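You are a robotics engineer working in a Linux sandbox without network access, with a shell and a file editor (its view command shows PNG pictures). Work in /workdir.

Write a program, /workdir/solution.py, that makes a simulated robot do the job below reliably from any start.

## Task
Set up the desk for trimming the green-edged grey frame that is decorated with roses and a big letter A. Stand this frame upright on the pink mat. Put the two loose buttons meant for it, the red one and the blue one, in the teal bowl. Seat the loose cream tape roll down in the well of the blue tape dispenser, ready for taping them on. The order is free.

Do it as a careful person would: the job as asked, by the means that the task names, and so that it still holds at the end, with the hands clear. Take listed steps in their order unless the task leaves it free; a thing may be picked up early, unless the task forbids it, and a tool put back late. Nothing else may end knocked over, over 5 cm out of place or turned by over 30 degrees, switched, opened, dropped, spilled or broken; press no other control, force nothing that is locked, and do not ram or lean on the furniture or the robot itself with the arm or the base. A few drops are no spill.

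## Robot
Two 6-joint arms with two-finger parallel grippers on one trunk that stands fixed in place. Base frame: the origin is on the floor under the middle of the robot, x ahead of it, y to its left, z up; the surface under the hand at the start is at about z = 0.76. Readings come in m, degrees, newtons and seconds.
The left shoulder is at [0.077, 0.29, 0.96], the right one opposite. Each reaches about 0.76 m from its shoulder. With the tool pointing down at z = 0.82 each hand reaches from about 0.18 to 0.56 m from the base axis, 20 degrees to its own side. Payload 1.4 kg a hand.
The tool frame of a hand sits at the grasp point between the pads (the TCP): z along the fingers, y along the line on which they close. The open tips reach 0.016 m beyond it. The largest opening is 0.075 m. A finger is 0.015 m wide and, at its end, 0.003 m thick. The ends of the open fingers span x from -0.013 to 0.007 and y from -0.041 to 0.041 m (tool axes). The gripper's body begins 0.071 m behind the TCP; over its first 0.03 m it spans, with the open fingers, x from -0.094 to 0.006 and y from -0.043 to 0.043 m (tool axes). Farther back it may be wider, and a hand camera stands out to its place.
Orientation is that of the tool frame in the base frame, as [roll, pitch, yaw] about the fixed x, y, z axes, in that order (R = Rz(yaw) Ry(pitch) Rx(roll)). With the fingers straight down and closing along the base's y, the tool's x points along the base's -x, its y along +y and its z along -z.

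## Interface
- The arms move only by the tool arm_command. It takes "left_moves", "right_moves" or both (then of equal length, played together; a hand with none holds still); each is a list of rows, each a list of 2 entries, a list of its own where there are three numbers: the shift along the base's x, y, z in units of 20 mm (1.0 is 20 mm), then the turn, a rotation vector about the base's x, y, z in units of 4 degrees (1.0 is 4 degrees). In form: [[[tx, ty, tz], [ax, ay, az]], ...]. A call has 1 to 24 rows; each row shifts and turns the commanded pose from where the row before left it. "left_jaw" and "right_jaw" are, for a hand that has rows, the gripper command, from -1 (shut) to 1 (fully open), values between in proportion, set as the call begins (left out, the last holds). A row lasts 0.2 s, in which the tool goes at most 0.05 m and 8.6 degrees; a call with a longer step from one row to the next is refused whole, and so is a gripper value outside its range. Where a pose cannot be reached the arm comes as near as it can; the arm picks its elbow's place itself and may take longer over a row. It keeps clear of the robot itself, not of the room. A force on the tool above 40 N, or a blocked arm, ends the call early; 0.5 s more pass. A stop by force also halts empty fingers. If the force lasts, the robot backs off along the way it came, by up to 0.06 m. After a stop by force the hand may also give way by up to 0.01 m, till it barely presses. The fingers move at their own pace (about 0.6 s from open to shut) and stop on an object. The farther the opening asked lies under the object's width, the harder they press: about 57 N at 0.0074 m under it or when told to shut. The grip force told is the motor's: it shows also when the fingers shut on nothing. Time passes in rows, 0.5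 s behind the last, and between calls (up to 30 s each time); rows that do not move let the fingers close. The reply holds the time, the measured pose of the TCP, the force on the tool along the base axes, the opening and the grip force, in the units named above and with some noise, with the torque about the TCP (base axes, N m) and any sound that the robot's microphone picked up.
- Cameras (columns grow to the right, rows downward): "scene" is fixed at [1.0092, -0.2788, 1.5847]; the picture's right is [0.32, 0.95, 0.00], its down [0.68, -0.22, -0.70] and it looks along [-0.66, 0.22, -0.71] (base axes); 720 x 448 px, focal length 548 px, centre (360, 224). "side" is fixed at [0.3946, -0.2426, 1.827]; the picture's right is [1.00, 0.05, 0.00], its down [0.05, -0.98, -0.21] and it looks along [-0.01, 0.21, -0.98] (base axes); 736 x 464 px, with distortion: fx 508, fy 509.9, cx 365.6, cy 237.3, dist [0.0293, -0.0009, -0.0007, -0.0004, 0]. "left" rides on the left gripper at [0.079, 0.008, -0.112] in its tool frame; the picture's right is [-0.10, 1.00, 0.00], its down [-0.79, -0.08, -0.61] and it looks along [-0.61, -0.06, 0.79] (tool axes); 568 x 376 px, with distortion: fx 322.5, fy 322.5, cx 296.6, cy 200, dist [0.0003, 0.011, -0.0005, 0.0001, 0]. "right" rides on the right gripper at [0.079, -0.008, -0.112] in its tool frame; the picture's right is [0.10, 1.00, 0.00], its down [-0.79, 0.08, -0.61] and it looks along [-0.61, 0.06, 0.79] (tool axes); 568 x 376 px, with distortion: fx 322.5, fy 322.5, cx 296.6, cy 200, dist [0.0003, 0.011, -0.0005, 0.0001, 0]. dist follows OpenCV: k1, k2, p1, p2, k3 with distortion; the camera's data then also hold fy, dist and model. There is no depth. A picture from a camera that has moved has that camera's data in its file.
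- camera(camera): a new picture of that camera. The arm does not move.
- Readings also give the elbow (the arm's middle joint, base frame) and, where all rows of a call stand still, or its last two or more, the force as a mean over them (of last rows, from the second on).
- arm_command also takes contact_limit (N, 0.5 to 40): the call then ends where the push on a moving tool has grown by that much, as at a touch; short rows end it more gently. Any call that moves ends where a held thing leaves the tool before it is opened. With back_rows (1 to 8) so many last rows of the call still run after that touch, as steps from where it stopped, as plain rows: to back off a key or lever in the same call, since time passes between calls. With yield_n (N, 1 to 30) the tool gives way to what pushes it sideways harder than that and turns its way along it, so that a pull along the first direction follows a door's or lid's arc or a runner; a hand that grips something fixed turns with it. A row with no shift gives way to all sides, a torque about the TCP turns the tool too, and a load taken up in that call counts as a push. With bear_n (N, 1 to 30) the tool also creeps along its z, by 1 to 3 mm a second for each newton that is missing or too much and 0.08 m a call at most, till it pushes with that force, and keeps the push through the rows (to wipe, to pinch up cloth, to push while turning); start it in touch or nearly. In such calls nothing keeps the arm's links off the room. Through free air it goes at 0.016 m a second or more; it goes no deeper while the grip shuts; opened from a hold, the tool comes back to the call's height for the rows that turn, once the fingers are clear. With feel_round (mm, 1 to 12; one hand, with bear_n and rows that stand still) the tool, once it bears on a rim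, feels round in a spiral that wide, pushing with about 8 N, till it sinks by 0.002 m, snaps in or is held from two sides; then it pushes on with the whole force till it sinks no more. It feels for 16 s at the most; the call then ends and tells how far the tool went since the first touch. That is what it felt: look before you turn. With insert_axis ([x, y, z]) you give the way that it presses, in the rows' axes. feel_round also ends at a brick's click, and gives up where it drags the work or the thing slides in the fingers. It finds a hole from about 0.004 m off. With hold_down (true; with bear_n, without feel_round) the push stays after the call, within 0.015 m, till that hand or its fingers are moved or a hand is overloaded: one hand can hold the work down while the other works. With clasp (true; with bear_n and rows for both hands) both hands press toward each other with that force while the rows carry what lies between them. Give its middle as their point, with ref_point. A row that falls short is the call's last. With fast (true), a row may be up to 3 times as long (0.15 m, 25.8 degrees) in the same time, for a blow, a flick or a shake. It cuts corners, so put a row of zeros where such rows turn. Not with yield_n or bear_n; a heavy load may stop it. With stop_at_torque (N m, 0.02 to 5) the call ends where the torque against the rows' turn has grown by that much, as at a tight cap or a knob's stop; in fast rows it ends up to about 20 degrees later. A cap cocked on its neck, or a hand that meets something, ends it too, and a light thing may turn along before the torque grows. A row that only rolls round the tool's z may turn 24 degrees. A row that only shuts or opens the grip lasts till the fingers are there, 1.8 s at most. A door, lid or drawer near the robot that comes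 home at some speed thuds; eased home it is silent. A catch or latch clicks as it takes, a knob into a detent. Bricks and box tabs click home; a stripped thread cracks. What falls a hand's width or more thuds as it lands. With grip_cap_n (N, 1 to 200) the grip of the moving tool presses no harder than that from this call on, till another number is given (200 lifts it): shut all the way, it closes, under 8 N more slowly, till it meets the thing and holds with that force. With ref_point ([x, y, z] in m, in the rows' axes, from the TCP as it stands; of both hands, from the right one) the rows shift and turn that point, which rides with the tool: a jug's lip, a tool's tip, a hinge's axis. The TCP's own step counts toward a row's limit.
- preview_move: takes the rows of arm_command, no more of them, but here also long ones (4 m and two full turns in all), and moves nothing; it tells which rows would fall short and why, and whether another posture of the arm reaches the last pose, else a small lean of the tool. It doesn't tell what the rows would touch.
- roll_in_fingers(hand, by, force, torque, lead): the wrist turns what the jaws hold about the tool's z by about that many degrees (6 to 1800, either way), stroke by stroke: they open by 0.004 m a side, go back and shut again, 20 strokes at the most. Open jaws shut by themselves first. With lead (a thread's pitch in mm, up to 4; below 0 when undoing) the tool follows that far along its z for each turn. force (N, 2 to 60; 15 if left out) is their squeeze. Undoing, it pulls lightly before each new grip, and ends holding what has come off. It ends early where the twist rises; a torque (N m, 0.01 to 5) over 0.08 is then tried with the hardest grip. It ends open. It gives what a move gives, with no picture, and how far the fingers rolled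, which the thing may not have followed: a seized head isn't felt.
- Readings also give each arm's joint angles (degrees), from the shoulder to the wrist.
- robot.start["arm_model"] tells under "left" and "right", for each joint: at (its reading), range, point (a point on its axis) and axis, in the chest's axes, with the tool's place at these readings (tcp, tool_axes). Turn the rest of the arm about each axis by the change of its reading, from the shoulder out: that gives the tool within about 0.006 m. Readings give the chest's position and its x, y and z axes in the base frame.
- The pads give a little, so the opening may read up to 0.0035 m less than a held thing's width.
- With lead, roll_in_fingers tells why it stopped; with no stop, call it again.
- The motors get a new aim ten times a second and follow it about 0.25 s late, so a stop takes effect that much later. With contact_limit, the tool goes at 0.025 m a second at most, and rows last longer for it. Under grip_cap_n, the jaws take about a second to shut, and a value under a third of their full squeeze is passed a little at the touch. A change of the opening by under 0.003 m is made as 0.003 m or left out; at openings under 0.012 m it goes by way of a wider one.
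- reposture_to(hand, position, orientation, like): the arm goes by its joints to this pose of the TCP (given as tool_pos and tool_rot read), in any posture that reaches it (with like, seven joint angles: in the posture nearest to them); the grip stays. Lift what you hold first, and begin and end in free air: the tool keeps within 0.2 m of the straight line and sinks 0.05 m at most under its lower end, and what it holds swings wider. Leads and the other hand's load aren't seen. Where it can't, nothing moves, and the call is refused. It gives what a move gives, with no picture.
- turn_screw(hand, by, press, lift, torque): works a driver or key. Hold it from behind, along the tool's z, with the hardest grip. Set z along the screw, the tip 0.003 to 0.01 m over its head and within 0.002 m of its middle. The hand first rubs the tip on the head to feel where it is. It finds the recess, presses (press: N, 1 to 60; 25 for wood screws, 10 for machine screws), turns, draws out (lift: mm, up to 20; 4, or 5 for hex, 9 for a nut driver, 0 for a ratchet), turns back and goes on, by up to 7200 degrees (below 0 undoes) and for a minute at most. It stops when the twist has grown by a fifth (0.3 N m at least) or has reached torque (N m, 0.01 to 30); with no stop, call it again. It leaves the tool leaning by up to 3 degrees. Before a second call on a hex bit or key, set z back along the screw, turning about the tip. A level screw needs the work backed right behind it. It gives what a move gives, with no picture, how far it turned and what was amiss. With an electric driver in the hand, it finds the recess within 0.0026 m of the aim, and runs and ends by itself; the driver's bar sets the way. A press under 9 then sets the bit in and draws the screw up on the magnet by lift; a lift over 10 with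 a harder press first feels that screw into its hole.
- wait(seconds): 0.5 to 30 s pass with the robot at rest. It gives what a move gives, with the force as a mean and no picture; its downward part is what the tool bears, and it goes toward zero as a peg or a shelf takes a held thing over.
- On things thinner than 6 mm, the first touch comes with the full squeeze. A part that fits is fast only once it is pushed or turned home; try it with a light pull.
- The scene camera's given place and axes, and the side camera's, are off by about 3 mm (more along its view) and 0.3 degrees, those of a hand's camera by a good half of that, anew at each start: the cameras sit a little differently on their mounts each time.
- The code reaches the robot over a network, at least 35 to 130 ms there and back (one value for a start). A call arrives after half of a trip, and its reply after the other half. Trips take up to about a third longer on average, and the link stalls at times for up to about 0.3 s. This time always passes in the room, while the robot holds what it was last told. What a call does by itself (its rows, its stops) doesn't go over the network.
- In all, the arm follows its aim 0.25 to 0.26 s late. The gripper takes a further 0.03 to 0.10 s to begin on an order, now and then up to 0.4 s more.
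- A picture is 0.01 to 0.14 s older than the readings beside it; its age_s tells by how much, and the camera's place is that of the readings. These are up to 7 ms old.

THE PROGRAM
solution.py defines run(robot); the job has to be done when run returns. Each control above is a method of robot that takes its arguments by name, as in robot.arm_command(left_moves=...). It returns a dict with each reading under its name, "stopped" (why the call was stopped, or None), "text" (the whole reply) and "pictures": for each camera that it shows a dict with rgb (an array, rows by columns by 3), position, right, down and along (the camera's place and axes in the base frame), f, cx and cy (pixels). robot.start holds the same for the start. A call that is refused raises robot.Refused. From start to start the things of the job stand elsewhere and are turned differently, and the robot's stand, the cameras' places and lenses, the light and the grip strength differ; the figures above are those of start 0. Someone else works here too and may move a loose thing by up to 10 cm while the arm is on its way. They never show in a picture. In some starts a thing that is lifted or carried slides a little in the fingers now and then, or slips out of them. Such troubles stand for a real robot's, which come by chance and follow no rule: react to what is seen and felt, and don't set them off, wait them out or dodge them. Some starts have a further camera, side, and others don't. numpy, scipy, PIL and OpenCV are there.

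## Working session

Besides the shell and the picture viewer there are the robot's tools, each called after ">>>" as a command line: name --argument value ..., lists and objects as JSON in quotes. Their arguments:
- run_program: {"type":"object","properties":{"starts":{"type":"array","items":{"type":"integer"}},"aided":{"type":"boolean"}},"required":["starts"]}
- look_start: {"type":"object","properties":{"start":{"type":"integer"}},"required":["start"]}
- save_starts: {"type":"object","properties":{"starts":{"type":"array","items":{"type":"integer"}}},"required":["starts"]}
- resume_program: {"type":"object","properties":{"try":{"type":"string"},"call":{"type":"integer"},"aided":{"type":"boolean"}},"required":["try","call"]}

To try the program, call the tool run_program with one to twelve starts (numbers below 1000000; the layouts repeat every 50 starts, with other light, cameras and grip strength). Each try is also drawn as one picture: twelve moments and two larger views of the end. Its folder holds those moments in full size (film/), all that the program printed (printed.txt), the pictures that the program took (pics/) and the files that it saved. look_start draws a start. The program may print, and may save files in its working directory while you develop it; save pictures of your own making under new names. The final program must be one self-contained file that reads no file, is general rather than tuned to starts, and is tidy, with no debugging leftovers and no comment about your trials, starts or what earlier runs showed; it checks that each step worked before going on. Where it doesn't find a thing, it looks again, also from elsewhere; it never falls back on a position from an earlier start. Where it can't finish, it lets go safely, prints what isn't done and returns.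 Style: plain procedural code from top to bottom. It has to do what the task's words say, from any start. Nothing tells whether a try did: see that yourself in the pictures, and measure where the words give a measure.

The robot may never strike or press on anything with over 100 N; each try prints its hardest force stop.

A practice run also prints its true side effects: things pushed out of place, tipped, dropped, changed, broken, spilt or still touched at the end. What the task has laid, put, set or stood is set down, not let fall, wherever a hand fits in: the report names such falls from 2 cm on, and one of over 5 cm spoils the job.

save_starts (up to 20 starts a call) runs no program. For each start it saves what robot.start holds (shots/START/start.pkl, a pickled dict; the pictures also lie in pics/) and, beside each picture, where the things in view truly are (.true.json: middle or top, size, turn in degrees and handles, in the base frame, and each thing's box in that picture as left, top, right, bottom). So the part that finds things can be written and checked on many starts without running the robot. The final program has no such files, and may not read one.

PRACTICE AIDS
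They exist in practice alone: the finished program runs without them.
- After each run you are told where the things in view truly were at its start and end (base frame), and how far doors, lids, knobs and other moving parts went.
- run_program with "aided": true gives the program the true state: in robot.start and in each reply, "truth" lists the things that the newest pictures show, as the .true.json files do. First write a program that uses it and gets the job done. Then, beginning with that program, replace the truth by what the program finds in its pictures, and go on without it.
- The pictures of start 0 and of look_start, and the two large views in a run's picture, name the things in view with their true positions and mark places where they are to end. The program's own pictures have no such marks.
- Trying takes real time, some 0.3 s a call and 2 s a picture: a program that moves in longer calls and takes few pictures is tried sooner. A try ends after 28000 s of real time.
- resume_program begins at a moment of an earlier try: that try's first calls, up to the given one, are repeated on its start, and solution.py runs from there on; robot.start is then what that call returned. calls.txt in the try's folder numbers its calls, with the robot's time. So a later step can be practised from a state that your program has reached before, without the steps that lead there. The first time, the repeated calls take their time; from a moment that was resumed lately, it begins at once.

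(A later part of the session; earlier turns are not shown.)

```bash
cd /workdir/dev; cat src/p6.py
```

```text
# ---------------------------------------------------------------- keeping track of the things

SURVEY = np.array([[-24.0, -10, 97, 75, 56, 108], [42, 10, 72, 82, 100, 30], [36, -28, 109, 74, 117, -96]])
LIKELY, SURE = 0.85, 1.1


def note(*words):
    pass


def fit_here(name, pictures):
    return refine(MODELS[name], pictures, things[name], [0.004, 0.004, 0, 0, 0, 0.05 * (len(MODELS[name]["yaws"]) > 1)])


def fit_on_desk(name, pictures, around, reach):
    taken = np.vstack([state["clutter"]] + [body(other) for other in things if other != name])
    return search(MODELS[name], pictures, around, reach, taken[taken[:, 2] < DESK + 0.024], keep=3 if reach[0] < 0.2 else 6)


def fit_at_home(name, pictures):
    """The best fit of a button in the bowl, or of the roll seated in the dispenser or caught higher up in it."""
    if name != "roll":
        return search(MODELS[name], pictures, things["bowl"][:2, 3], (0.024, 0.024), rest=shift(0.007 * Z))
    under = things["dispenser"] @ turn(Z, 90.0) @ shift(-ROLL_RADIUS * Z)
    caught, score = refine(MODELS["roll"], pictures, under @ shift(0.057 * Z), [0.001, 0.004, 0.002, 0, 0, 0.02])
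    return best_of([refine(SEATED_ROLL, pictures, under @ shift(SEAT * Z), [0.001, 0.001, 0.0005, 0, 0, 0.01]),
                    (caught, score + 0.2)])


def done(name):
    if name not in things or HOME[name] not in [None, *things]:
        return False
    T = things[name]
    if name == "frame":
        return "mat" in state and T[2, 2] > 0.95 and room(state["mat"], carry(T, FEET * 0.9)).min() > 0
    place = carry(inverse(things[HOME[name]]) @ T, np.array([ROLL_RADIUS * Z]))[0]
    if name == "roll":
        return np.hypot(*place[:2]) < 0.006 and place[2] < SEAT + 0.008
    return np.hypot(*place[:2]) < 0.036


def put_away(name):
    return HOME.get(name) is not None and done(name)


def find(name, pictures):
    """Look for a thing all over the desk, at its goal and at its last place. Forget it if it is nowhere."""
    fits = [fit_on_desk(name, pictures, *([(0.53, 0.0), (0.36, 0.52)] if state["mapped"] else [(0.47, 0.0), (0.32, 0.52)]))]
    if HOME.get(name) in things:
        T, score = fit_at_home(name, pictures)
        fits.append((T, score + (0.35 if done(name) else -0.3)))
    if name in things and not put_away(name):
        T, score = fit_here(name, pictures)
        fits.append((T, score + 0.2))
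    things[name], score = best_of(fits)
    note("find", name, things[name], [fit[1] for fit in fits])
    if score < SURE:
        del things[name]


def refit(name, pictures, close=True):
    """Follow a thing with new pictures. False if they show it neither at its place nor near it.

    Unless they are close views, they only tell whether someone has moved it.
    """
    here = there = fit_here(name, pictures)
    if here[1] < (1.45 if close else SURE):
        there = fit_on_desk(name, pictures, things[name][:2, 3], (0.125, 0.125))
    moved = there[1] > max(SURE, here[1] + (0.15 if close else 0.4))
    if close or moved or here[1] < SURE:
        note("refit", name, (there if moved else here)[0], [here[1], there[1]], moved)
    if moved or (close and here[1] > LIKELY):
        things[name] = (there if moved else here)[0]
    return moved or here[1] > LIKELY


def moved_since(before):
    return any(np.abs(carry(before[name], MODELS[name]["body"]) - body(name)).max() > 0.015 for name in before if name in things)


def watch(fixed, *busy):
    """Check with the fixed cameras' pictures whether the things at rest are where they were."""
    for name in things:
        if name not in busy and not put_away(name) and not resting_on(name):
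            refit(name, fixed, close=False)


def park(hand):
    return np.abs(joints(hand) - PARK).max() < 3 or travel(hand, PARK, 0.2)


def map_grain():
    """Take the scene camera's view of the desk as the map, and lay the side camera's onto it."""
    scene = look("scene")
    state["fixed"]["scene"] = scene["pose"]
    add_to_map(scene)
    if "side" in state["robot"].start["pictures"]:
        side = look("side")
        if register(side, np.array([0.006] * 3 + [0.01] * 3)) is not None:
            state["fixed"]["side"] = side["pose"]
            add_to_map(side)


def survey(wander=0.0):
    """Look the desk over with all cameras, and find everything anew."""
    first, pictures = not state["fixed"], []
    for hand in SIDE:
        park(hand)
    if first:
        map_grain()
        for hand in SIDE:
            pictures.append(unpack(state["robot"].start["pictures"][hand]))
            place_hand_picture(hand, pictures[-1])
    for hand in SIDE:
        for q in SURVEY + wander * rng.normal(size=SURVEY.shape) * [12, 4, 4, 2, 8, 15]:
            if travel(hand, q.clip(LOW + 4, HIGH - 4), 0.2):
                pictures.append(look(hand))
        park(hand)
    pictures = [picture for picture in pictures if picture["placed"]]
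    for picture in pictures if first else ():
        add_to_map(picture)
    pictures += fixed_views()
    if not state["mapped"]:
        state["clutter"] = state["clutter"][:0]
    for name in MODELS:
        find(name, pictures)
    if things and not state["mapped"]:
        state["mapped"] = map_desk(pictures) and len(things) == len(MODELS)


# ---------------------------------------------------------------- taking and placing

def holding(hand):
    return hand in state["held"] and WIDTH[state["held"][hand][0]][0] < gap(hand) < WIDTH[state["held"][hand][0]][1]


def close_view(hand):
    """A picture from the hand once the arm has come to rest, which takes longer when it is stretched."""
    send(hand, np.tile(arms[hand]["aim"], (5 if joints(hand)[2] < 50 else 1, 1)))
    return look(hand)


def approach(plan):
    """Bring the open fingers round the thing. False if the plan no longer holds."""
    name, hand, before = plan["name"], plan["hand"], dict(things)

    def target():
        return things[name] @ plan["skew"] @ plan["hold"]

    def as_planned(fixed):
        if not refit(name, [close_view(hand)] + (fixed if name == "frame" else [])):
            del things[name]
        return name in things and not moved_since(before)

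    set_fingers(hand, OPENING[name])
    if not travel(hand, joints_for(hand, target() @ BACK)):
        return False
    fixed = fixed_views()
    watch(fixed, name)
    if not as_planned(fixed):
        return False
    hover = shift(0.009 * ("button" in name) * Z)
    if not (slide(hand, hover @ target() @ shift(-0.028 * Z), exact=False) and slide(hand, hover @ target(), 0.04)):
        return False
    if not as_planned(fixed_views() if name == "frame" else []):
        return False
    if "button" not in name:
        return trim(hand, target(), 0.003 if name == "frame" else 0.002)
    for _ in range(3):
        trim(hand, hover @ target(), 0.0015)
        height = sink(hand, target(), 0.005)
        miss = (inverse(target()) @ tool(hand))[:3, 3]
        note("down", height, miss)
        if height < 0.0035 and abs(miss[0]) < 0.004:
            return True
    return False


def regauge(hand, pictures, spread):
    """Measure how the thing sits in the fingers. spread is a twist in base axes about the fingers."""
    name, grip = state["held"][hand]
    T = pictures[0]["pose"] @ inverse(arms[hand]["mount"])
    fit, score = refine(MODELS[name], pictures, T @ grip, spread, shift(T[:3, 3]))
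    note("regauge", name, fit, [score], difference(fit @ inverse(grip), T))
    if score > 0.7:
        state["held"][hand] = name, inverse(T) @ fit
    return score > 0.7


def take(plan):
    name, hand = plan["name"], plan["hand"]
    if not approach(plan):
        return False
    set_fingers(hand, 0.0, 2, grip_cap_n=200)
    grip = inverse(tool(hand)) @ things[name] @ plan["skew"]
    state["held"][hand] = name, shift(-(grip @ plan["hold"])[1, 3] * Y) @ grip
    note("took", name, hand)
    if name == "roll" and holding(hand) and np.abs(untwist(plan["skew"])).max() > 0.01:
        regauge(hand, [close_view(hand)], [0.003, 0.003, 0.0005, 0.01, 0.01, 0.01])
    return holding(hand) and slide(hand, lift(name) @ tool(hand), 0.06) and holding(hand)


def tool_for(hand, place):
    return place @ inverse(state["held"][hand][1])


def new_place(plan, places, costs):
    """Give the plan the best of the places for the thing as it is held now. False if none will do."""
    if not len(places):
        return False
    hold = inverse(state["held"][plan["hand"]][1])
    (plan["place"],), (score,) = best_places(plan["hand"], plan["name"], hold[None], places, costs)
    return score > -50


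def bring(plan):
    """Carry the held thing over its place, choosing a new one if things were moved meanwhile. Gives views from there."""
    name, hand = plan["name"], plan["hand"]
    home = HOME[name] if plan["final"] else None
    for _ in range(3):
        before = {other: things[other] for other in things if other != name}
        over = lift(name) @ plan["place"]
        ways = [joints_for(hand, T) for T in (tool_for(hand, over), over @ plan["hold"])]
        if not any(margin(q) > -1 and travel(hand, q, 0.13) for q in ways) or not holding(hand):
            return None
        pictures = [close_view(hand)] + fixed_views()
        held = carry(tool(hand) @ state["held"][hand][1], MODELS[name]["body"])
        unhidden = [without(picture, held) for picture in pictures]
        watch(unhidden[1:], name, home)
        if home and not refit(home, unhidden[:1] if home == "dispenser" else unhidden):
            if not refit(home, unhidden[1:], close=False) or not moved_since(before):
                del things[home]
                return None
        if not moved_since(before):
            if home:
                plan["place"] = things[home] @ inverse(before[home]) @ plan["place"]
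            return pictures
        if not new_place(plan, *(goals(name) if plan["final"] else free_places(name))):
            return None
    return None


def back_off(hand):
    for away in (tool(hand) @ BACK, tool(hand) @ shift(-0.035 * Z), shift(0.04 * Z) @ tool(hand)):
        if margin(line(hand, tool(hand), away)).min() > -3:
            return slide(hand, away, exact=False)
    return False


def let_go(hand, opening):
    """Open the fingers and draw them back along their length."""
    name, grip = state["held"].pop(hand)
    things[name] = tool(hand) @ grip
    set_fingers(hand, opening, 2)
    back_off(hand)


def set_down(plan):
    """Stand the held thing on the desk or the mat."""
    name, hand = plan["name"], plan["hand"]
    pictures = bring(plan)
    if not pictures:
        return False
    if "button" not in name:
        regauge(hand, pictures if name == "frame" else pictures[:1], [0.002, 0.002, 0.004] + [0.04 if name == "frame" else 0.01] * 3)
    place = plan["place"]
    trim(hand, tool_for(hand, shift(0.014 * Z) @ place), 0.003)
    height = sink(hand, tool_for(hand, place), 0.004)
    note("down", height)
    if not holding(hand) or height > 0.016:
        return False
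    let_go(hand, OPENING[name])
    T = things[name]
    things[name] = shift((place[2, 3] - DESK) * Z) @ standing(T[0, 3], T[1, 3], np.degrees(np.arctan2(T[1, 0], T[0, 0])))
    if not refit(name, [close_view(hand)] + fixed_views()):
        del things[name]
    return name in things


def drop_in_bowl(plan):
    name, hand = plan["name"], plan["hand"]
    if not bring(plan):
        return False
    trim(hand, tool_for(hand, shift(0.035 * Z) @ plan["place"]), 0.003)
    height = sink(hand, tool_for(hand, plan["place"]))
    note("down", height)
    if not holding(hand) or height > 0.012:
        return False
    let_go(hand, gap(hand) + 0.011)
    things[name], score = fit_at_home(name, [close_view(hand)] + fixed_views())
    note("in bowl", name, things[name], [score])
    if score < LIKELY:
        del things[name]
    return name in things


def axle(hand):
    """Where the middle of the held roll lies in the dispenser's axes."""
    return carry(inverse(things["dispenser"]) @ tool(hand) @ state["held"][hand][1], np.array([ROLL_RADIUS * Z]))[0]


def seat_roll(plan):
    """Lower the roll into the well till its axle is in the slots, feeling for them along the walls."""
    hand = plan["hand"]

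    def at(height, along=0.0):
        inside = inverse(things["dispenser"]) @ plan["place"]
        return tool_for(hand, things["dispenser"] @ shift([along, 0, height - 0.045]) @ inside)

    for _ in range(3):
        pictures = bring(plan)
        if not pictures:
            return False
        regauge(hand, pictures[:1], [0.001, 0.001, 0.003, 0.01, 0.01, 0.01])
        trim(hand, at(0.086), 0.001)
        note("over", axle(hand))
        if sink(hand, at(0.064)) < 0.005:
            close_view(hand)
            tips = carry(tool(hand), block([-0.005, 0.007], [0.0], [0.016]))[:, 2].min() - DESK
            depth = max(SEAT, axle(hand)[2] - (tips - WALL_TOP) + 0.001)
            for along in (0.0, 0.003, -0.003):
                trim(hand, at(0.063, along), 0.001)
                note("near", axle(hand))
                sink(hand, at(depth, along))
                note("down", axle(hand), depth)
                if not holding(hand):
                    return False
                if axle(hand)[2] < WALL_TOP - 0.001:
                    let_go(hand, 0.036)
                    things["roll"], score = fit_at_home("roll", [close_view(hand)] + fixed_views())
                    note("seated", "roll", things["roll"], [score])
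                    if score < SURE:
                        del things["roll"]
                    return done("roll")
                slide(hand, at(0.063, along), exact=False)
        note("blocked", axle(hand))
        slide(hand, at(0.095), exact=False)
    return False


def free_hand(plan):
    """After a setback: set down what the hand still holds, open it and draw it back."""
    name, hand = plan["name"], plan["hand"]
    plan = dict(plan, final=False)
    for _ in range(2):
        if holding(hand):
            things[name] = tool(hand) @ state["held"][hand][1]
            if new_place(plan, *free_places(name)):
                set_down(plan)
    if holding(hand):
        held = carry(tool(hand) @ state["held"][hand][1], MODELS[name]["body"])
        sink(hand, shift((DESK - held[:, 2].min()) * Z) @ tool(hand))
    if hand in state["held"]:
        let_go(hand, OPENING[name])
        del things[name]
    elif tool(hand)[2, 3] < DESK + 0.2:
        back_off(hand)


# ---------------------------------------------------------------- the job

JOBS = {"roll": "the tape roll is not seated in the dispenser", "frame": "the frame does not stand on the mat",
        "red button": "the red button is not in the bowl", "blue button": "the blue button is not in the bowl"}


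def next_plan(names):
    """An easy move of one of the things to its goal, else the best move there is, perhaps to a stopover."""
    plans = []
    for name in names:
        plan = plan_move(name, *goals(name))
        if plan and plan["score"] > 5:
            return dict(plan, final=True)
        plans += [dict(plan, final=True)] if plan else []
    for name in names:
        plan = plan_move(name, *stopovers(name))
        plans += [dict(plan, final=False, score=plan["score"] / 2 - 1 - state["stopovers"].count(name))] if plan else []
    return max(plans, key=lambda plan: plan["score"], default=None)


def carry_out(plan):
    if not park(OTHER[plan["hand"]]) or not take(plan):
        return False
    if not plan["final"]:
        state["stopovers"].append(plan["name"])
    if plan["name"] == "frame" or not plan["final"]:
        return set_down(plan)
    return seat_roll(plan) if plan["name"] == "roll" else drop_in_bowl(plan)


def begin(robot):
    things.clear()
    state.clear()
    state.update(robot=robot, reply=robot.start, fixed={}, held={}, setbacks=0, stopovers=[], mapped=False,
                 clutter=np.zeros((0, 3)), aside=np.ones(PLAN.shape[:2]))
    state["map"], state["weight"] = np.zeros((2,) + GRID.shape[:2], np.float32)
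    for hand in SIDE:
        read = pose(Rotation.from_euler("xyz", robot.start[hand + "_tool_rot"], degrees=True).as_matrix(),
                    robot.start[hand + "_tool_pos"])
        arms[hand] = {"aim": joints(hand), "drag": np.zeros(6), "seen_at": joints(hand), "error": np.zeros(18),
                      "doubt": np.diag(ERROR_SPREAD**2),
                      "mount": inverse(read) @ unpack(robot.start["pictures"][hand])["pose"]}


def run(robot):
    begin(robot)
    surveys = 0
    for _ in range(30):
        open_jobs = [name for name in JOBS if not done(name)]
        plan = None
        if len(things) == len(MODELS) or surveys > 1:
            plan = next_plan([name for name in open_jobs if name in things and HOME[name] in [None, *things] and "mat" in state])
        if plan:
            note("plan", plan)
            surveys = 0
            if not carry_out(plan):
                note("setback")
                state["setbacks"] += 1
                free_hand(plan)
        elif surveys < (3 if open_jobs else 1):
            survey(wander=float(surveys > 0))
            surveys += 1
        else:
            break
    for hand in SIDE:
        park(hand)
    left = [JOBS[name] for name in JOBS if not done(name)]
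    print("Not done: " + "; ".join(left) + "." if left else "Done.")
```

```bash
cd /workdir/dev; cat src/p5.py
```

```text
# ---------------------------------------------------------------- keeping clear

STAND = np.vstack([block(span(0.04, 0.16, 0.02), span(-0.44, 0.44, 0.02), [0.82, 0.855]),
                   block([0.02, 0.06, 0.1], [-0.34, -0.3, -0.26, 0.26, 0.3, 0.34], span(0.87, 1.0, 0.02)),
                   block([-0.02], [-0.02, 0.02], span(0.87, 1.5, 0.02))])
FINGER_BALLS = 26


def arm_balls(hand, q, opening):
    """Centres and radii of balls that cover the gripper and the forearm."""
    finger = [(0.003, 0.001, 0.011, 0.005), (-0.004, 0.001, 0.011, 0.005), (0.001, 0.003, 0, 0.007),
              (-0.01, 0.003, 0, 0.007), (0, 0.006, -0.017, 0.01), (-0.02, 0.006, -0.017, 0.01)]
    finger += [(x, 0.01, -0.038, 0.013) for x in (-0.002, -0.022, -0.042)]
    finger += [(x, 0.014, -0.063, 0.017) for x in (-0.004, -0.03, -0.055, -0.08)]
    balls = [(x, side * (opening / 2 + y), z, r) for x, y, z, r in finger for side in (-1, 1)]
    balls += [(x, y, -0.08, 0.026) for x in (-0.077, -0.044, -0.011) for y in (-0.028, 0, 0.028)]
    balls += [(-0.044, 0, z, 0.046) for z in (-0.12, -0.16, -0.2)]
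    balls += [(0.087, 0.008 * SIDE[hand], -0.124, 0.022), (0.055, 0, -0.14, 0.018), (0.02, 0, -0.155, 0.018)]
    balls = np.array(balls)
    _, elbow, wrist = chain(hand, q + arms[hand]["error"][:6])
    forearm = elbow[..., None, :] + np.linspace(0, 1, 5)[:, None] * (wrist - elbow)[..., None, :]
    return np.concatenate([carry(true_pose(hand, q), balls[:, :3]), forearm], -2), np.r_[balls[:, 3], [0.055] * 5]


def obstacles(hand, *ignored, other_at=PARK):
    centres, radii = arm_balls(OTHER[hand], other_at, 0.075)
    shell = centres[:, None] + radii[:, None, None] * np.vstack([np.eye(3), -np.eye(3)])
    parts = [STAND, state["clutter"], shell.reshape(-1, 3)] + [body(name) for name in things if name not in ignored]
    return cKDTree(np.vstack(parts))


def clearance(hand, q, opening, tree, load=None, touching=False):
    """The least distance from the arm, and from the points that it carries, to the desk and the obstacles."""
    centres, radii = arm_balls(hand, q, opening)
    if load is not None:
        centres, radii = np.concatenate([centres, carry(true_pose(hand, q), load)], -2), np.r_[radii, np.zeros(len(load))]
    height = centres[..., 2] - DESK + 0.03 * touching * (np.arange(len(radii)) < FINGER_BALLS)
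    return (np.minimum(tree.query(centres, distance_upper_bound=0.1)[0], height) - radii).min(-1).clip(max=0.045)


def elbow_room(hand, q):
    """From 0 to 1: how wide a berth the low parts of the arm give the clutter, whose thin parts may be unseen."""
    centres, radii = arm_balls(hand, q, 0.04)
    above = np.maximum(centres[..., 2] - radii - DESK - 0.18, 0)
    return ramp((room(state["aside"], centres) - radii + 3 * above).min(-1), -0.03, 0.1)


def travel(hand, goal, speed=0.16):
    """Go to the joint readings goal by a short way that keeps clear. False if there is none, or on a stop."""
    name, grip = state["held"].get(hand, (None, None))
    tree, start = obstacles(hand, name, other_at=joints(OTHER[hand])), joints(hand)
    load = None if name is None else carry(grip, MODELS[name]["body"][::1 + len(MODELS[name]["body"]) // 150])
    ends = clearance(hand, np.array([start, goal]), gap(hand), tree, load)
    for count, wildness in [(1, 0.0), (70, 1.0), (150, 2.0), (300, 3.0)]:
        size = wildness * rng.uniform(0.15, 1, (count, 1, 1))
        inner = start + np.sort(rng.uniform(0, 1, (count, 2, 1)), 1) * (goal - start)
        inner += size * (rng.normal(size=(count, 2, 6)) * [6, 6, 8, 9, 7, 7] + [0, -12, 0, 6, 0, 0])
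        corners = np.concatenate([np.tile(start, (count, 1, 1)), inner.clip(LOW + 2, HIGH - 2), np.tile(goal, (count, 1, 1))], 1)
        ways = np.concatenate([np.linspace(corners[:, k], corners[:, k + 1], 13, axis=1) for k in range(3)], 1)
        places = true_pose(hand, ways)[..., :3, 3]
        steps = np.linalg.norm(np.diff(places, axis=1, prepend=places[:, :1]), axis=-1)
        steps += 0.002 * np.abs(np.diff(ways, axis=1, prepend=ways[:, :1])).max(-1)
        gone, free = steps.cumsum(1), clearance(hand, ways, gap(hand), tree, load)
        wanted = np.minimum(ends[0] + 0.1 * gone, ends[1] + 0.1 * (gone[:, -1:] - gone)) - 0.004
        safe = (free >= np.minimum(wanted, 0.03 - 0.006 * wildness)).all(1)
        crowding = 1 - elbow_room(hand, ways)
        height = 0 if name is None else 8 * (places[..., 2] - places[:, [0, -1], 2].max(1, keepdims=True)).clip(0)
        cost = (steps * (1 + 6 * ramp(free, 0.03, 0) ** 2 + 2 * crowding + height)).sum(1)
        if safe.any() and (wildness or crowding.max() < crowding[0, [0, -1]].max() + 0.2):
            arrived = follow(hand, corners[np.argmin(np.where(safe, cost, np.inf)), 1:], speed)
            if np.abs(arms[hand]["aim"] - arms[hand]["drag"] - joints(hand)).max() > 1.5:
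                arms[hand]["aim"] = joints(hand) + arms[hand]["drag"]
            return arrived
    return False


# ---------------------------------------------------------------- choosing grasps and places

DOWN = turn(Y, 180.0)
OPENING = {"frame": 0.058, "roll": 0.048, "red button": 0.04, "blue button": 0.04}
WIDTH = {"frame": (0.006, 0.032), "roll": (0.0145, 0.022), "red button": (0.014, 0.025), "blue button": (0.014, 0.025)}
HOME = {"frame": None, "roll": "dispenser", "red button": "bowl", "blue button": "bowl"}
BACK = shift(-0.055 * Z)


def lift(name):
    return shift((0.03 if name == "frame" else 0.05) * Z)


def tips_at(place, yaw, tilt):
    """Tool poses that put the lowest corner of the finger ends at a place, tilted about the closing line."""
    corner = np.stack([0.001 + 0.005 * np.tanh(tilt / 12), 0 * tilt, 0.016 + 0 * tilt], -1)
    return shift(place) @ turn(Z, yaw) @ DOWN @ turn(Y, tilt) @ shift(-corner)


def grasps(name):
    """Tool poses, in the thing's axes, at which it can be held, and what each costs."""
    if name == "frame":
        table = np.array([(x, lean, flip) for lean in range(-90, 91, 15) for x in (-0.045, 0.053) for flip in (-90, 90)
                          if abs(lean) <= 15 or lean * x < 0], float)
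        x, lean, flip = table.T
        T = BOARD @ shift(np.stack([x, 0.154 + 0 * x, 0.006 + 0 * x], 1)) @ turn(Z, lean) @ turn(X, 90.0) @ turn(Z, flip + 90)
        return T, 0.15 * (x > 0) + 0.3 * (lean / 90) ** 2
    if name == "roll":
        yaw, tilt = block([-90.0, 90.0], span(-30, 50, 10)).T
        return tips_at((ROLL_RADIUS + 0.011) * Z, yaw, tilt), 0.5 * (tilt / 45) ** 2
    yaw, tilt = block(span(0, 345, 15), span(-24, 48, 12)).T
    return tips_at(0 * Z, yaw, tilt), 0.7 * (tilt / 45) ** 2


def fits_at(name, T, distance):
    """Whether the thing at the poses T would keep this distance from the clutter and the other things."""
    tree = cKDTree(np.vstack([state["clutter"]] + [body(other) for other in things if other != name]))
    points = MODELS[name]["body"][::1 + len(MODELS[name]["body"]) // 80]
    return np.isinf(tree.query(carry(T, points), distance_upper_bound=distance)[0]).all(-1)


def goals(name):
    """Poses at which the thing is to be let go, and what each costs."""
    if name == "frame":
        middle = PLAN[state["mat"] > 0].mean(0)
        spots_on_mat = PLAN[::2, ::2][state["mat"][::2, ::2] > 0.045]
        T = shift(spots_on_mat[:, None] + 0.002 * Z) @ turn(Z, span(0, 350, 10))
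        T = T[room(state["mat"], carry(T, FEET)).min(-1) > 0.007]
        T = T[fits_at(name, T, 0.01)]
        edge = room(state["mat"], carry(T, FEET)).min(-1)
        return T, 1.2 * ramp(edge, 0.025, 0.005) + 3 * np.linalg.norm(T[:, :3, 3] - middle, axis=1)
    if name == "roll":
        yaw, roll = block([-90.0, 90.0], span(-30, 30, 10)).T
        T = things["dispenser"] @ shift(0.045 * Z) @ turn(Z, yaw) @ turn(X, roll) @ shift(-ROLL_RADIUS * Z)
        return T, 0.4 * (roll / 30) ** 2
    yaws, heights = span(0, 345, 15), [0.016, 0.025]
    yaw, heading, tilt, height = np.vstack([block(yaws, [0], [0], heights), block(yaws, yaws[::4], [16, 32], heights)]).T
    T = things["bowl"] @ shift(height[:, None] * Z) @ turn(Z, heading) @ turn(X, tilt) @ turn(Z, yaw - heading)
    return T, 0.4 * (tilt / 32) ** 2 + 100 * (height - heights[0])


def stations(name, T):
    """The tool at the thing, lifted with it, and drawn back from it."""
    return np.stack([T, lift(name) @ T, T @ BACK], -3)


def ease(hand, name, T):
    """How well the joints reach the stations of the tool poses T: at most 1, and very low where they don't."""
    spare = margin(joints_for(hand, stations(name, T))).min(-1)
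    return np.where(spare > 1.5, ramp(spare, 0, 16) - 0.5 * (1 + T[..., 2, 2]), -99)


def space(hand, name, T, opening, tree):
    """How well the arm keeps clear at the stations of the reachable tool poses T."""
    q = joints_for(hand, stations(name, T))
    free = clearance(hand, q, opening, tree, touching=True).min(-1)
    return np.where(free > 0.002, 1.5 * ramp(free, 0, 0.02) + 1.5 * elbow_room(hand, q[:, 0]), -99)


def best_places(hand, name, holds, places, costs):
    """For each hold (a tool pose in the thing's axes) the best of the places, and its score."""
    scores = np.array([ease(hand, name, places @ hold) - costs for hold in holds])
    order = np.argsort(-scores + rng.uniform(0, 0.15, scores.shape), axis=1)[:, :max(16, 300 // len(holds))]
    scores = np.take_along_axis(scores, order, 1)
    able = scores > -50
    tree = obstacles(hand, name, "dispenser" if name == "roll" else None)
    scores[able] += space(hand, name, (places[order] @ holds[:, None])[able], WIDTH[name][1] + 0.008, tree)
    return places[order[np.arange(len(holds)), scores.argmax(1)]], scores.max(1)


def sources(name):
    """Poses as from which the thing can be taken: frame and roll turn a little to meet fingers that close askew."""
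    if name == "frame":
        pivot, (yaw, lean) = shift(0.048 * Y), block(span(-24, 24, 12), [0]).T
    elif name == "roll" and not resting_on(name):
        pivot, (yaw, lean) = shift(0.04 * Z), block(span(-30, 30, 15), span(-24, 24, 12)).T
    else:
        pivot, (yaw, lean) = np.eye(4), np.zeros((2, 1))
    return things[name] @ pivot @ turn(Z, yaw) @ turn(Y, lean) @ inverse(pivot), np.abs(yaw) / 15 + np.abs(lean) / 10


def plan_move(name, places, costs):
    """The best hand, grasp and place for moving a thing to one of the places, or None."""
    holds, hold_costs = grasps(name)
    starts, start_costs = sources(name)
    plans = []
    for hand in SIDE:
        T = starts[:, None] @ holds
        scores = ease(hand, name, T) - hold_costs - start_costs[:, None]
        able = scores > -50
        scores[able] += space(hand, name, T[able], OPENING[name], obstacles(hand, name, resting_on(name)))
        picks = [k for k in np.argsort(-scores.max(0))[:30] if scores[:, k].max() > -50]
        if picks and len(places):
            for k, place, score in zip(picks, *best_places(hand, name, holds[picks], places, costs)):
                start = scores[:, k].argmax()
                plans.append({"name": name, "hand": hand, "hold": holds[k], "place": place, "score": score + scores[start, k],
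                              "skew": inverse(things[name]) @ starts[start]})
    plans = [plan for plan in plans if plan["score"] > -50]
    return max(plans, key=lambda plan: plan["score"] + 0.3 * state["setbacks"] * rng.uniform(), default=None)


def resting_on(name):
    return "dispenser" if name == "roll" and things[name][2, 3] > DESK + 0.006 else None


def free_places(name):
    """Poses on the bare desk at which the thing could be set down, and what each costs."""
    T = standing(*block(span(0.265, 0.615, 0.035), span(-0.32, 0.36, 0.04), span(0, 330, 30)).T)
    T = T[(room(state["desk"], T[:, :3, 3]) > 0.08) & (room(state["mat"], T[:, :3, 3]) == 0)]
    T = T[fits_at(name, T, 0.03)]
    return T, 2 * np.linalg.norm(T[:, :3, 3] - things[name][:3, 3], axis=1) - 0.7 * fits_at(name, T, 0.06)


def stopovers(name):
    """Free places from which one of the hands could take the thing to its goal."""
    T, free_costs = free_places(name)
    holds, hold_costs = grasps(name)
    places, costs = goals(name)
    onward = np.full(len(T), -99.0)
    for hand in SIDE if len(places) and len(T) else ():
        for hold, score in zip(holds, best_places(hand, name, holds, places, costs)[1] - hold_costs):
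            if score > -50:
                onward = np.maximum(onward, ease(hand, name, T @ hold) + score)
    return T[onward > -50], (free_costs - onward)[onward > -50]
```

```bash
cd /workdir/dev; cat src/p2.py; cat src/p4.py
```

```text
# ---------------------------------------------------------------- pictures

CELL = 0.0015
GRID = block(np.arange(0.05, 1.0, CELL), np.arange(-0.65, 0.65, CELL), [DESK]).reshape(634, -1, 3)
FINGER = [[(0.007, 0.015, 0.003), (-0.004, 0.015, 0.003), (0.009, -0.03, 0.016), (-0.038, -0.03, 0.014)],
          [(0.009, -0.03, 0.016), (-0.038, -0.03, 0.014), (0.011, -0.072, 0.03), (-0.09, -0.066, 0.026)]]


def blur(image, sigma):
    return cv2.GaussianBlur(image, (0, 0), sigma)


def project(picture, points):
    """Pixels of points in the picture; far outside it for points that are not in front of it."""
    c = ((points - picture["pose"][:3, 3]) @ picture["pose"][:3, :3]).astype(np.float32)
    depth = np.maximum(c[..., 2], 0.005)
    x, y = np.clip(c[..., 0] / depth, -3, 3), np.clip(c[..., 1] / depth, -3, 3)
    k1, k2, p1, p2, k3 = picture["lens"]
    r2 = np.minimum(x * x + y * y, 2)
    gain = 1 + r2 * (k1 + r2 * (k2 + r2 * k3))
    u = picture["f"] * (x * gain + 2 * p1 * x * y + p2 * (r2 + 2 * x * x)) + picture["cx"]
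    v = picture["fy"] * (y * gain + 2 * p2 * x * y + p1 * (r2 + 2 * y * y)) + picture["cy"]
    return np.stack([u, v], -1).astype(np.float32)


def sample(image, pixels, smooth=cv2.INTER_LINEAR):
    """The image at the pixels (rows by columns by 2), zero outside it."""
    return cv2.remap(image, pixels, None, smooth)


def ramp(value, zero, one):
    return np.clip((value - zero) / (one - zero), 0, 1)


def hues(rgb):
    """Logarithms of red over green and of blue over green, and the brightness."""
    r, g, b = np.moveaxis(blur(rgb.astype(np.float32), 0.7) + 8, -1, 0)
    return np.log(r / g), np.log(b / g), (r + g + b) / 3 - 8


def gripper_mask(picture, hand):
    """1 where the hand's camera sees past its own gripper."""
    mask = np.ones(picture["rgb"].shape[:2], np.uint8)
    T = picture["pose"] @ inverse(arms[hand]["mount"])
    parts = [block([-0.094, 0.012], [-0.052, 0.052], [-0.068, -0.085])]
    for side in (-1, 1):
        parts += [np.array([(x, side * (gap(hand) / 2 + y), z) for x, z, thick in part for y in (0, thick)])
                  for part in FINGER]
    for part in parts:
        cv2.fillConvexPoly(mask, cv2.convexHull(np.rint(project(picture, carry(T, part))).astype(np.int32)), 0)
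    return cv2.erode(mask, np.ones((9, 9), np.uint8))


def arms_mask(picture):
    """1 where a fixed camera sees past both arms."""
    mask = np.ones(picture["rgb"].shape[:2], np.uint8)
    for hand in SIDE:
        centres, radii = arm_balls(hand, joints(hand), gap(hand))
        sizes = picture["f"] * radii / np.linalg.norm(centres - picture["pose"][:3, 3], axis=1)
        for pixel, size in zip(project(picture, centres), sizes):
            cv2.circle(mask, (int(pixel[0]), int(pixel[1])), int(size) + 2, 0, -1)
    return mask


def unpack(raw):
    u, _, vt = np.linalg.svd(np.array([raw["right"], raw["down"], raw["along"]]).T)
    lens = raw.get("dist")
    return {"rgb": np.asarray(raw["rgb"]), "pose": pose(u @ vt, raw["position"]), "f": float(raw["f"]),
            "fy": float(raw.get("fy", raw["f"])), "cx": float(raw["cx"]), "cy": float(raw["cy"]),
            "lens": [0.0] * 5 if lens is None else [float(k) for k in lens]}


def footprint(picture, points):
    """The length on the desk that one pixel covers at these points."""
    eye = picture["pose"][:3, 3]
    return ((points - eye) ** 2).sum(-1) / (eye[2] - DESK) / picture["f"]


def seen_part(picture):
    """The slice of GRID that the picture shows sharply enough."""
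    coarse = GRID[::8, ::8]
    i, j = np.nonzero(sample(picture["open"], project(picture, coarse)) * (footprint(picture, coarse) < 0.005))
    if not len(i):
        return np.s_[:32, :32]
    return np.s_[max(0, 8 * i.min() - 16):8 * i.max() + 16, max(0, 8 * j.min() - 16):8 * j.max() + 16]


def grain(picture, part):
    """The fine pattern of the desk and the mat as seen from above, and where it is valid."""
    points = GRID[part]
    pixels, size = project(picture, points), footprint(picture, points)
    r, g, b = np.moveaxis(blur(picture["rgb"].astype(np.float32), 0.8) + 1, -1, 0)
    flat = ((r > 45) & (r > 1.04 * g) & (r > 1.3 * b) & ((r > 1.9 * b) | (r > 130))).astype(np.uint8)
    flat = cv2.morphologyEx(flat, cv2.MORPH_CLOSE, np.ones((7, 7), np.uint8)) * picture["open"]
    flat = cv2.erode(flat, np.ones((3, 3), np.uint8), borderValue=0)
    valid = (sample(flat, pixels, cv2.INTER_NEAREST) * (size < 0.005)).astype(np.float32)
    light = picture["rgb"].astype(np.float32) @ np.float32([0.15, 0.7, 0.15])
    typical = np.median(size[valid > 0]) if valid.any() else CELL
    if typical < CELL:
        light = blur(light, 0.5 * CELL / typical)
    light = np.log(sample(light, pixels, cv2.INTER_CUBIC).clip(0) + 10)

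    def mean(image, sigma):
        return blur(image * valid, sigma) / (blur(valid, sigma) + 1e-4)

    detail = mean(light, 0.9) - mean(light, 3.5)
    return detail / np.sqrt(mean(detail**2, 5) + 0.008**2) * valid, valid


def add_to_map(picture):
    part = seen_part(picture)
    pattern, valid = grain(picture, part)
    weight = blur(valid, 2) * valid * (CELL / np.maximum(footprint(picture, GRID[part]), CELL)) ** 2
    total = state["weight"][part] + weight
    state["map"][part] += (pattern - state["map"][part]) * weight / (total + 1e-6)
    state["weight"][part] = total


def desk_motion(points, eye):
    """How what a camera sees at these desk points moves with a twist of the camera about its eye."""
    rays = points - eye
    slides = np.stack([axis - np.outer(rays @ axis / rays[:, 2], Z) for axis in (X, Y)], 1)
    return np.concatenate([slides, np.cross(rays[:, None], slides)], -1)


def nudge(picture, by):
    picture["pose"] = pose(twist(by)[:3, :3] @ picture["pose"][:3, :3], picture["pose"][:3, 3] + by[:3])


def match_patches(picture, reach, spread):
    """Move the picture's pose to where most of its patches agree with the map, within reach cells."""
    part, half = seen_part(picture), 12
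    pattern, valid = grain(picture, part)
    known = np.pad(state["map"], reach)[part[0].start or 0:, part[1].start or 0:]
    valid = valid * (state["weight"][part] > 0)
    corners = [(i, j) for i in range(0, len(valid) - 2 * half, half) for j in range(0, valid.shape[1] - 2 * half, half)
               if valid[i:i + 2 * half, j:j + 2 * half].mean() > 0.6]
    if len(corners) < 8:
        return
    corners = np.array(corners)[rng.permutation(len(corners))[:250]]
    wide = 2 * (half + reach)
    fits = np.array([cv2.matchTemplate(known[i:i + wide, j:j + wide], pattern[i:i + 2 * half, j:j + 2 * half],
                                       cv2.TM_CCOEFF_NORMED) for i, j in corners]).clip(0) ** 2
    motion = desk_motion(GRID[part][tuple(corners.T + half)], picture["pose"][:3, 3]) / CELL
    prior, count = np.diag(spread**-2), len(corners)

    def agreement(twists, table):
        cells = np.rint(twists @ motion.reshape(-1, 6).T).astype(int).reshape(len(twists), count, 2) + reach
        inside = ((cells >= 0) & (cells <= 2 * reach)).all(-1)
        cells = cells.clip(0, 2 * reach)
        return (table[np.arange(count), cells[..., 0], cells[..., 1]] * inside).mean(1)

    peaks = np.stack(np.unravel_index(fits.reshape(count, -1).argmax(1), fits.shape[1:]), -1) - reach
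    trust = (fits.max((1, 2)) - fits.mean((1, 2))) ** 2 + 1e-9
    picks = rng.choice(count, (3000, 3), p=trust / trust.sum())
    rows = motion[picks].reshape(-1, 6, 6).transpose(0, 2, 1)
    twists = np.linalg.solve(rows @ rows.transpose(0, 2, 1) + prior, rows @ peaks[picks].reshape(-1, 6, 1))[..., 0]
    stir = np.linalg.cholesky(np.linalg.inv(np.einsum("pab,pac->bc", motion, motion) / count + 4 * prior))
    widened = ndimage.maximum_filter(fits, (1, 3, 3))
    for step in np.repeat([1.0, 0.5, 0.25], 3):
        twists = twists[np.argsort(-agreement(twists, widened if step == 1 else fits))[:30]]
        twists = np.vstack([twists, twists[rng.integers(30, size=400)] + step * rng.normal(size=(400, 6)) @ stir.T])
    nudge(picture, twists[agreement(twists, fits).argmax()])


def register(picture, spread):
    """Lay the picture onto the map of the grain. Gives the covariance of its new pose, or None."""
    before = picture["pose"]
    if spread[3:].max() > 0.015:
        match_patches(picture, 36, spread)
    match_patches(picture, 12, spread)
    part = seen_part(picture)
    known = state["map"][part]
    for _ in range(5):
        pattern, valid = grain(picture, part)
        valid = cv2.erode(valid * (state["weight"][part] > 0), np.ones((3, 3), np.uint8))
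        energy = blur(known**2 * valid, 7) * blur(pattern**2 * valid, 7)
        weight = valid * ramp(blur(known * pattern * valid, 7) / np.sqrt(energy + 1e-4), 0.35, 0.75)
        used = weight > 0
        slope = np.stack(np.gradient((known + pattern) / 2, CELL), -1)[used]
        rows = np.einsum("pa,pab->pb", slope, desk_motion(GRID[part][used], picture["pose"][:3, 3]))
        information = rows.T * weight[used] @ rows + np.diag(spread**-2)
        nudge(picture, 1.3 * np.linalg.solve(information, rows.T * weight[used] @ (pattern - known)[used]))
    picture["quality"] = weight.sum() / max(valid.sum(), 1)
    picture["area"] = weight.sum() * CELL**2
    if picture["quality"] < 0.22 or picture["area"] < 0.001:
        picture["pose"] = before
        return None
    return 20 * np.linalg.inv(information) + np.diag([0.0004] * 3 + [0.0015] * 3) ** 2


def place_hand_picture(hand, picture):
    """Find the true pose of a hand's picture, and learn the arm's error from it (a Kalman filter)."""
    arm = arms[hand]
    q = solve_joints(hand, picture["pose"] @ inverse(arm["mount"]))
    keep = np.r_[np.ones(12), np.full(6, 0.93 * np.exp(-np.linalg.norm(q - arm["seen_at"]) / 40))]
    arm["error"], arm["seen_at"] = arm["error"] * keep, q
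    arm["doubt"] = arm["doubt"] * np.outer(keep, keep) + np.diag((1 - keep**2) * ERROR_SPREAD**2)
    expected = picture["pose"] = true_pose(hand, q) @ arm["mount"]
    picture["open"] = gripper_mask(picture, hand)
    slope = difference(true_pose(hand, q, arm["error"] + 1e-4 * np.eye(18)) @ arm["mount"], expected).T / 1e-4
    doubt = slope @ arm["doubt"] @ slope.T
    noise = register(picture, 1.5 * np.sqrt(np.diag(doubt)))
    picture["placed"] = False
    if noise is not None:
        miss = difference(picture["pose"], expected)
        picture["miss"] = miss
        picture["chi"] = miss @ np.linalg.solve(doubt + noise, miss)
        picture["placed"] = picture["chi"] < 300 * picture["quality"] ** 2 + 10
    if picture["placed"]:
        gain, before = arm["doubt"] @ slope.T @ np.linalg.inv(doubt + noise), arm["error"]
        for _ in range(3):
            miss = difference(picture["pose"], true_pose(hand, q) @ arm["mount"])
            arm["error"] = before + gain @ (miss + slope @ (arm["error"] - before))
        arm["doubt"] = arm["doubt"] - gain @ slope @ arm["doubt"]
    picture["pose"] = true_pose(hand, q) @ arm["mount"]


def look(camera):
    picture = unpack(state["robot"].camera(camera=camera)["pictures"][camera])
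    picture["camera"] = camera
    if camera in SIDE:
        place_hand_picture(camera, picture)
    else:
        picture["pose"] = state["fixed"].get(camera, picture["pose"])
        picture["open"] = arms_mask(picture)
    return picture


def fixed_views():
    return [look(camera) for camera in state["fixed"]]


# ---------------------------------------------------------------- the mat and the clutter

PLAN_CELL = 0.004
PLAN = block(span(0.1, 1.0, PLAN_CELL), span(-0.66, 0.66, PLAN_CELL), [DESK]).reshape(226, -1, 3)


def share_of_views(pictures, colour):
    """For each cell of PLAN, the share of the pictures that see this colour there."""
    pixels = [project(picture, PLAN) for picture in pictures]
    shown = sum(sample(picture["open"], at) for picture, at in zip(pictures, pixels))
    found = sum(sample(cv2.medianBlur(colour_map(picture, colour), 5), at) / 255 for picture, at in zip(pictures, pixels))
    return found / (shown + 0.1)


def largest_patch(mask, worth=1.0):
    labels, count = ndimage.label(mask)
    if not count:
        return mask
    return (labels == 1 + np.argmax(ndimage.sum(mask * worth, labels, np.arange(count) + 1))).astype(np.uint8)


def filled(mask):
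    hull = np.zeros_like(mask)
    return cv2.fillConvexPoly(hull, cv2.convexHull(cv2.findNonZero(mask)), 1) if mask.any() else hull


def map_desk(pictures):
    """Find the free part of the mat, and the clutter: the space through which no camera saw the bare top."""
    pink = share_of_views(pictures, "pink")
    mat = largest_patch(cv2.morphologyEx((pink > 0.6).astype(np.uint8), cv2.MORPH_OPEN, disc(7)), pink)
    if mat.sum() * PLAN_CELL**2 < 0.015:
        return False
    state["mat"] = ndimage.distance_transform_edt(mat) * PLAN_CELL
    wood = (share_of_views(pictures, "wood") > 0.85).astype(np.uint8)
    state["desk"] = ndimage.distance_transform_edt(filled(cv2.morphologyEx(wood, cv2.MORPH_OPEN, disc(11)))) * PLAN_CELL
    columns = PLAN[::3, ::3]
    voxels = columns.reshape(-1, 1, 3) + span(0.012, 0.228, 0.012)[:, None] * Z
    free = cKDTree(np.vstack([body(name) for name in things])).query(voxels, distance_upper_bound=0.035)[0] < 1
    views = np.zeros(free.shape, int)
    for picture in pictures:
        on_mat = np.zeros_like(picture["open"])
        outline = project(picture, PLAN[mat > 0]).clip(-3000, 3000).astype(np.int32)
        cv2.fillConvexPoly(on_mat, cv2.convexHull(outline), 1)
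        bare = np.maximum(colour_map(picture, "wood"), colour_map(picture, "pink") * on_mat)
        bare = cv2.morphologyEx((bare > 110).astype(np.uint8), cv2.MORPH_CLOSE, disc(3))
        pixels = project(picture, voxels)
        free |= sample(cv2.erode(bare, disc(3)), pixels, cv2.INTER_NEAREST) > 0
        views += sample(picture["open"], pixels)
    solid = (~free & (views >= 2)).reshape(columns.shape[:2] + (-1,)) & (state["desk"][::3, ::3, None] > 0.04)
    solid = np.logical_and.accumulate(solid, axis=2)
    lying_on_mat = PLAN[cv2.erode(filled(mat), disc(7)) > mat] + 0.018 * Z
    state["clutter"] = np.vstack([voxels[solid.reshape(free.shape)], lying_on_mat])
    tall = np.kron(solid[..., 2], np.ones((3, 3)))[:PLAN.shape[0], :PLAN.shape[1]]
    state["aside"] = ndimage.distance_transform_edt(tall == 0) * PLAN_CELL
    return True


def room(table, points):
    """How far inside a region of PLAN the points lie."""
    cells = np.rint((points[..., :2] - PLAN[0, 0, :2]) / PLAN_CELL).astype(int)
    return table[cells[..., 0].clip(0, len(table) - 1), cells[..., 1].clip(0, table.shape[1] - 1)]
```

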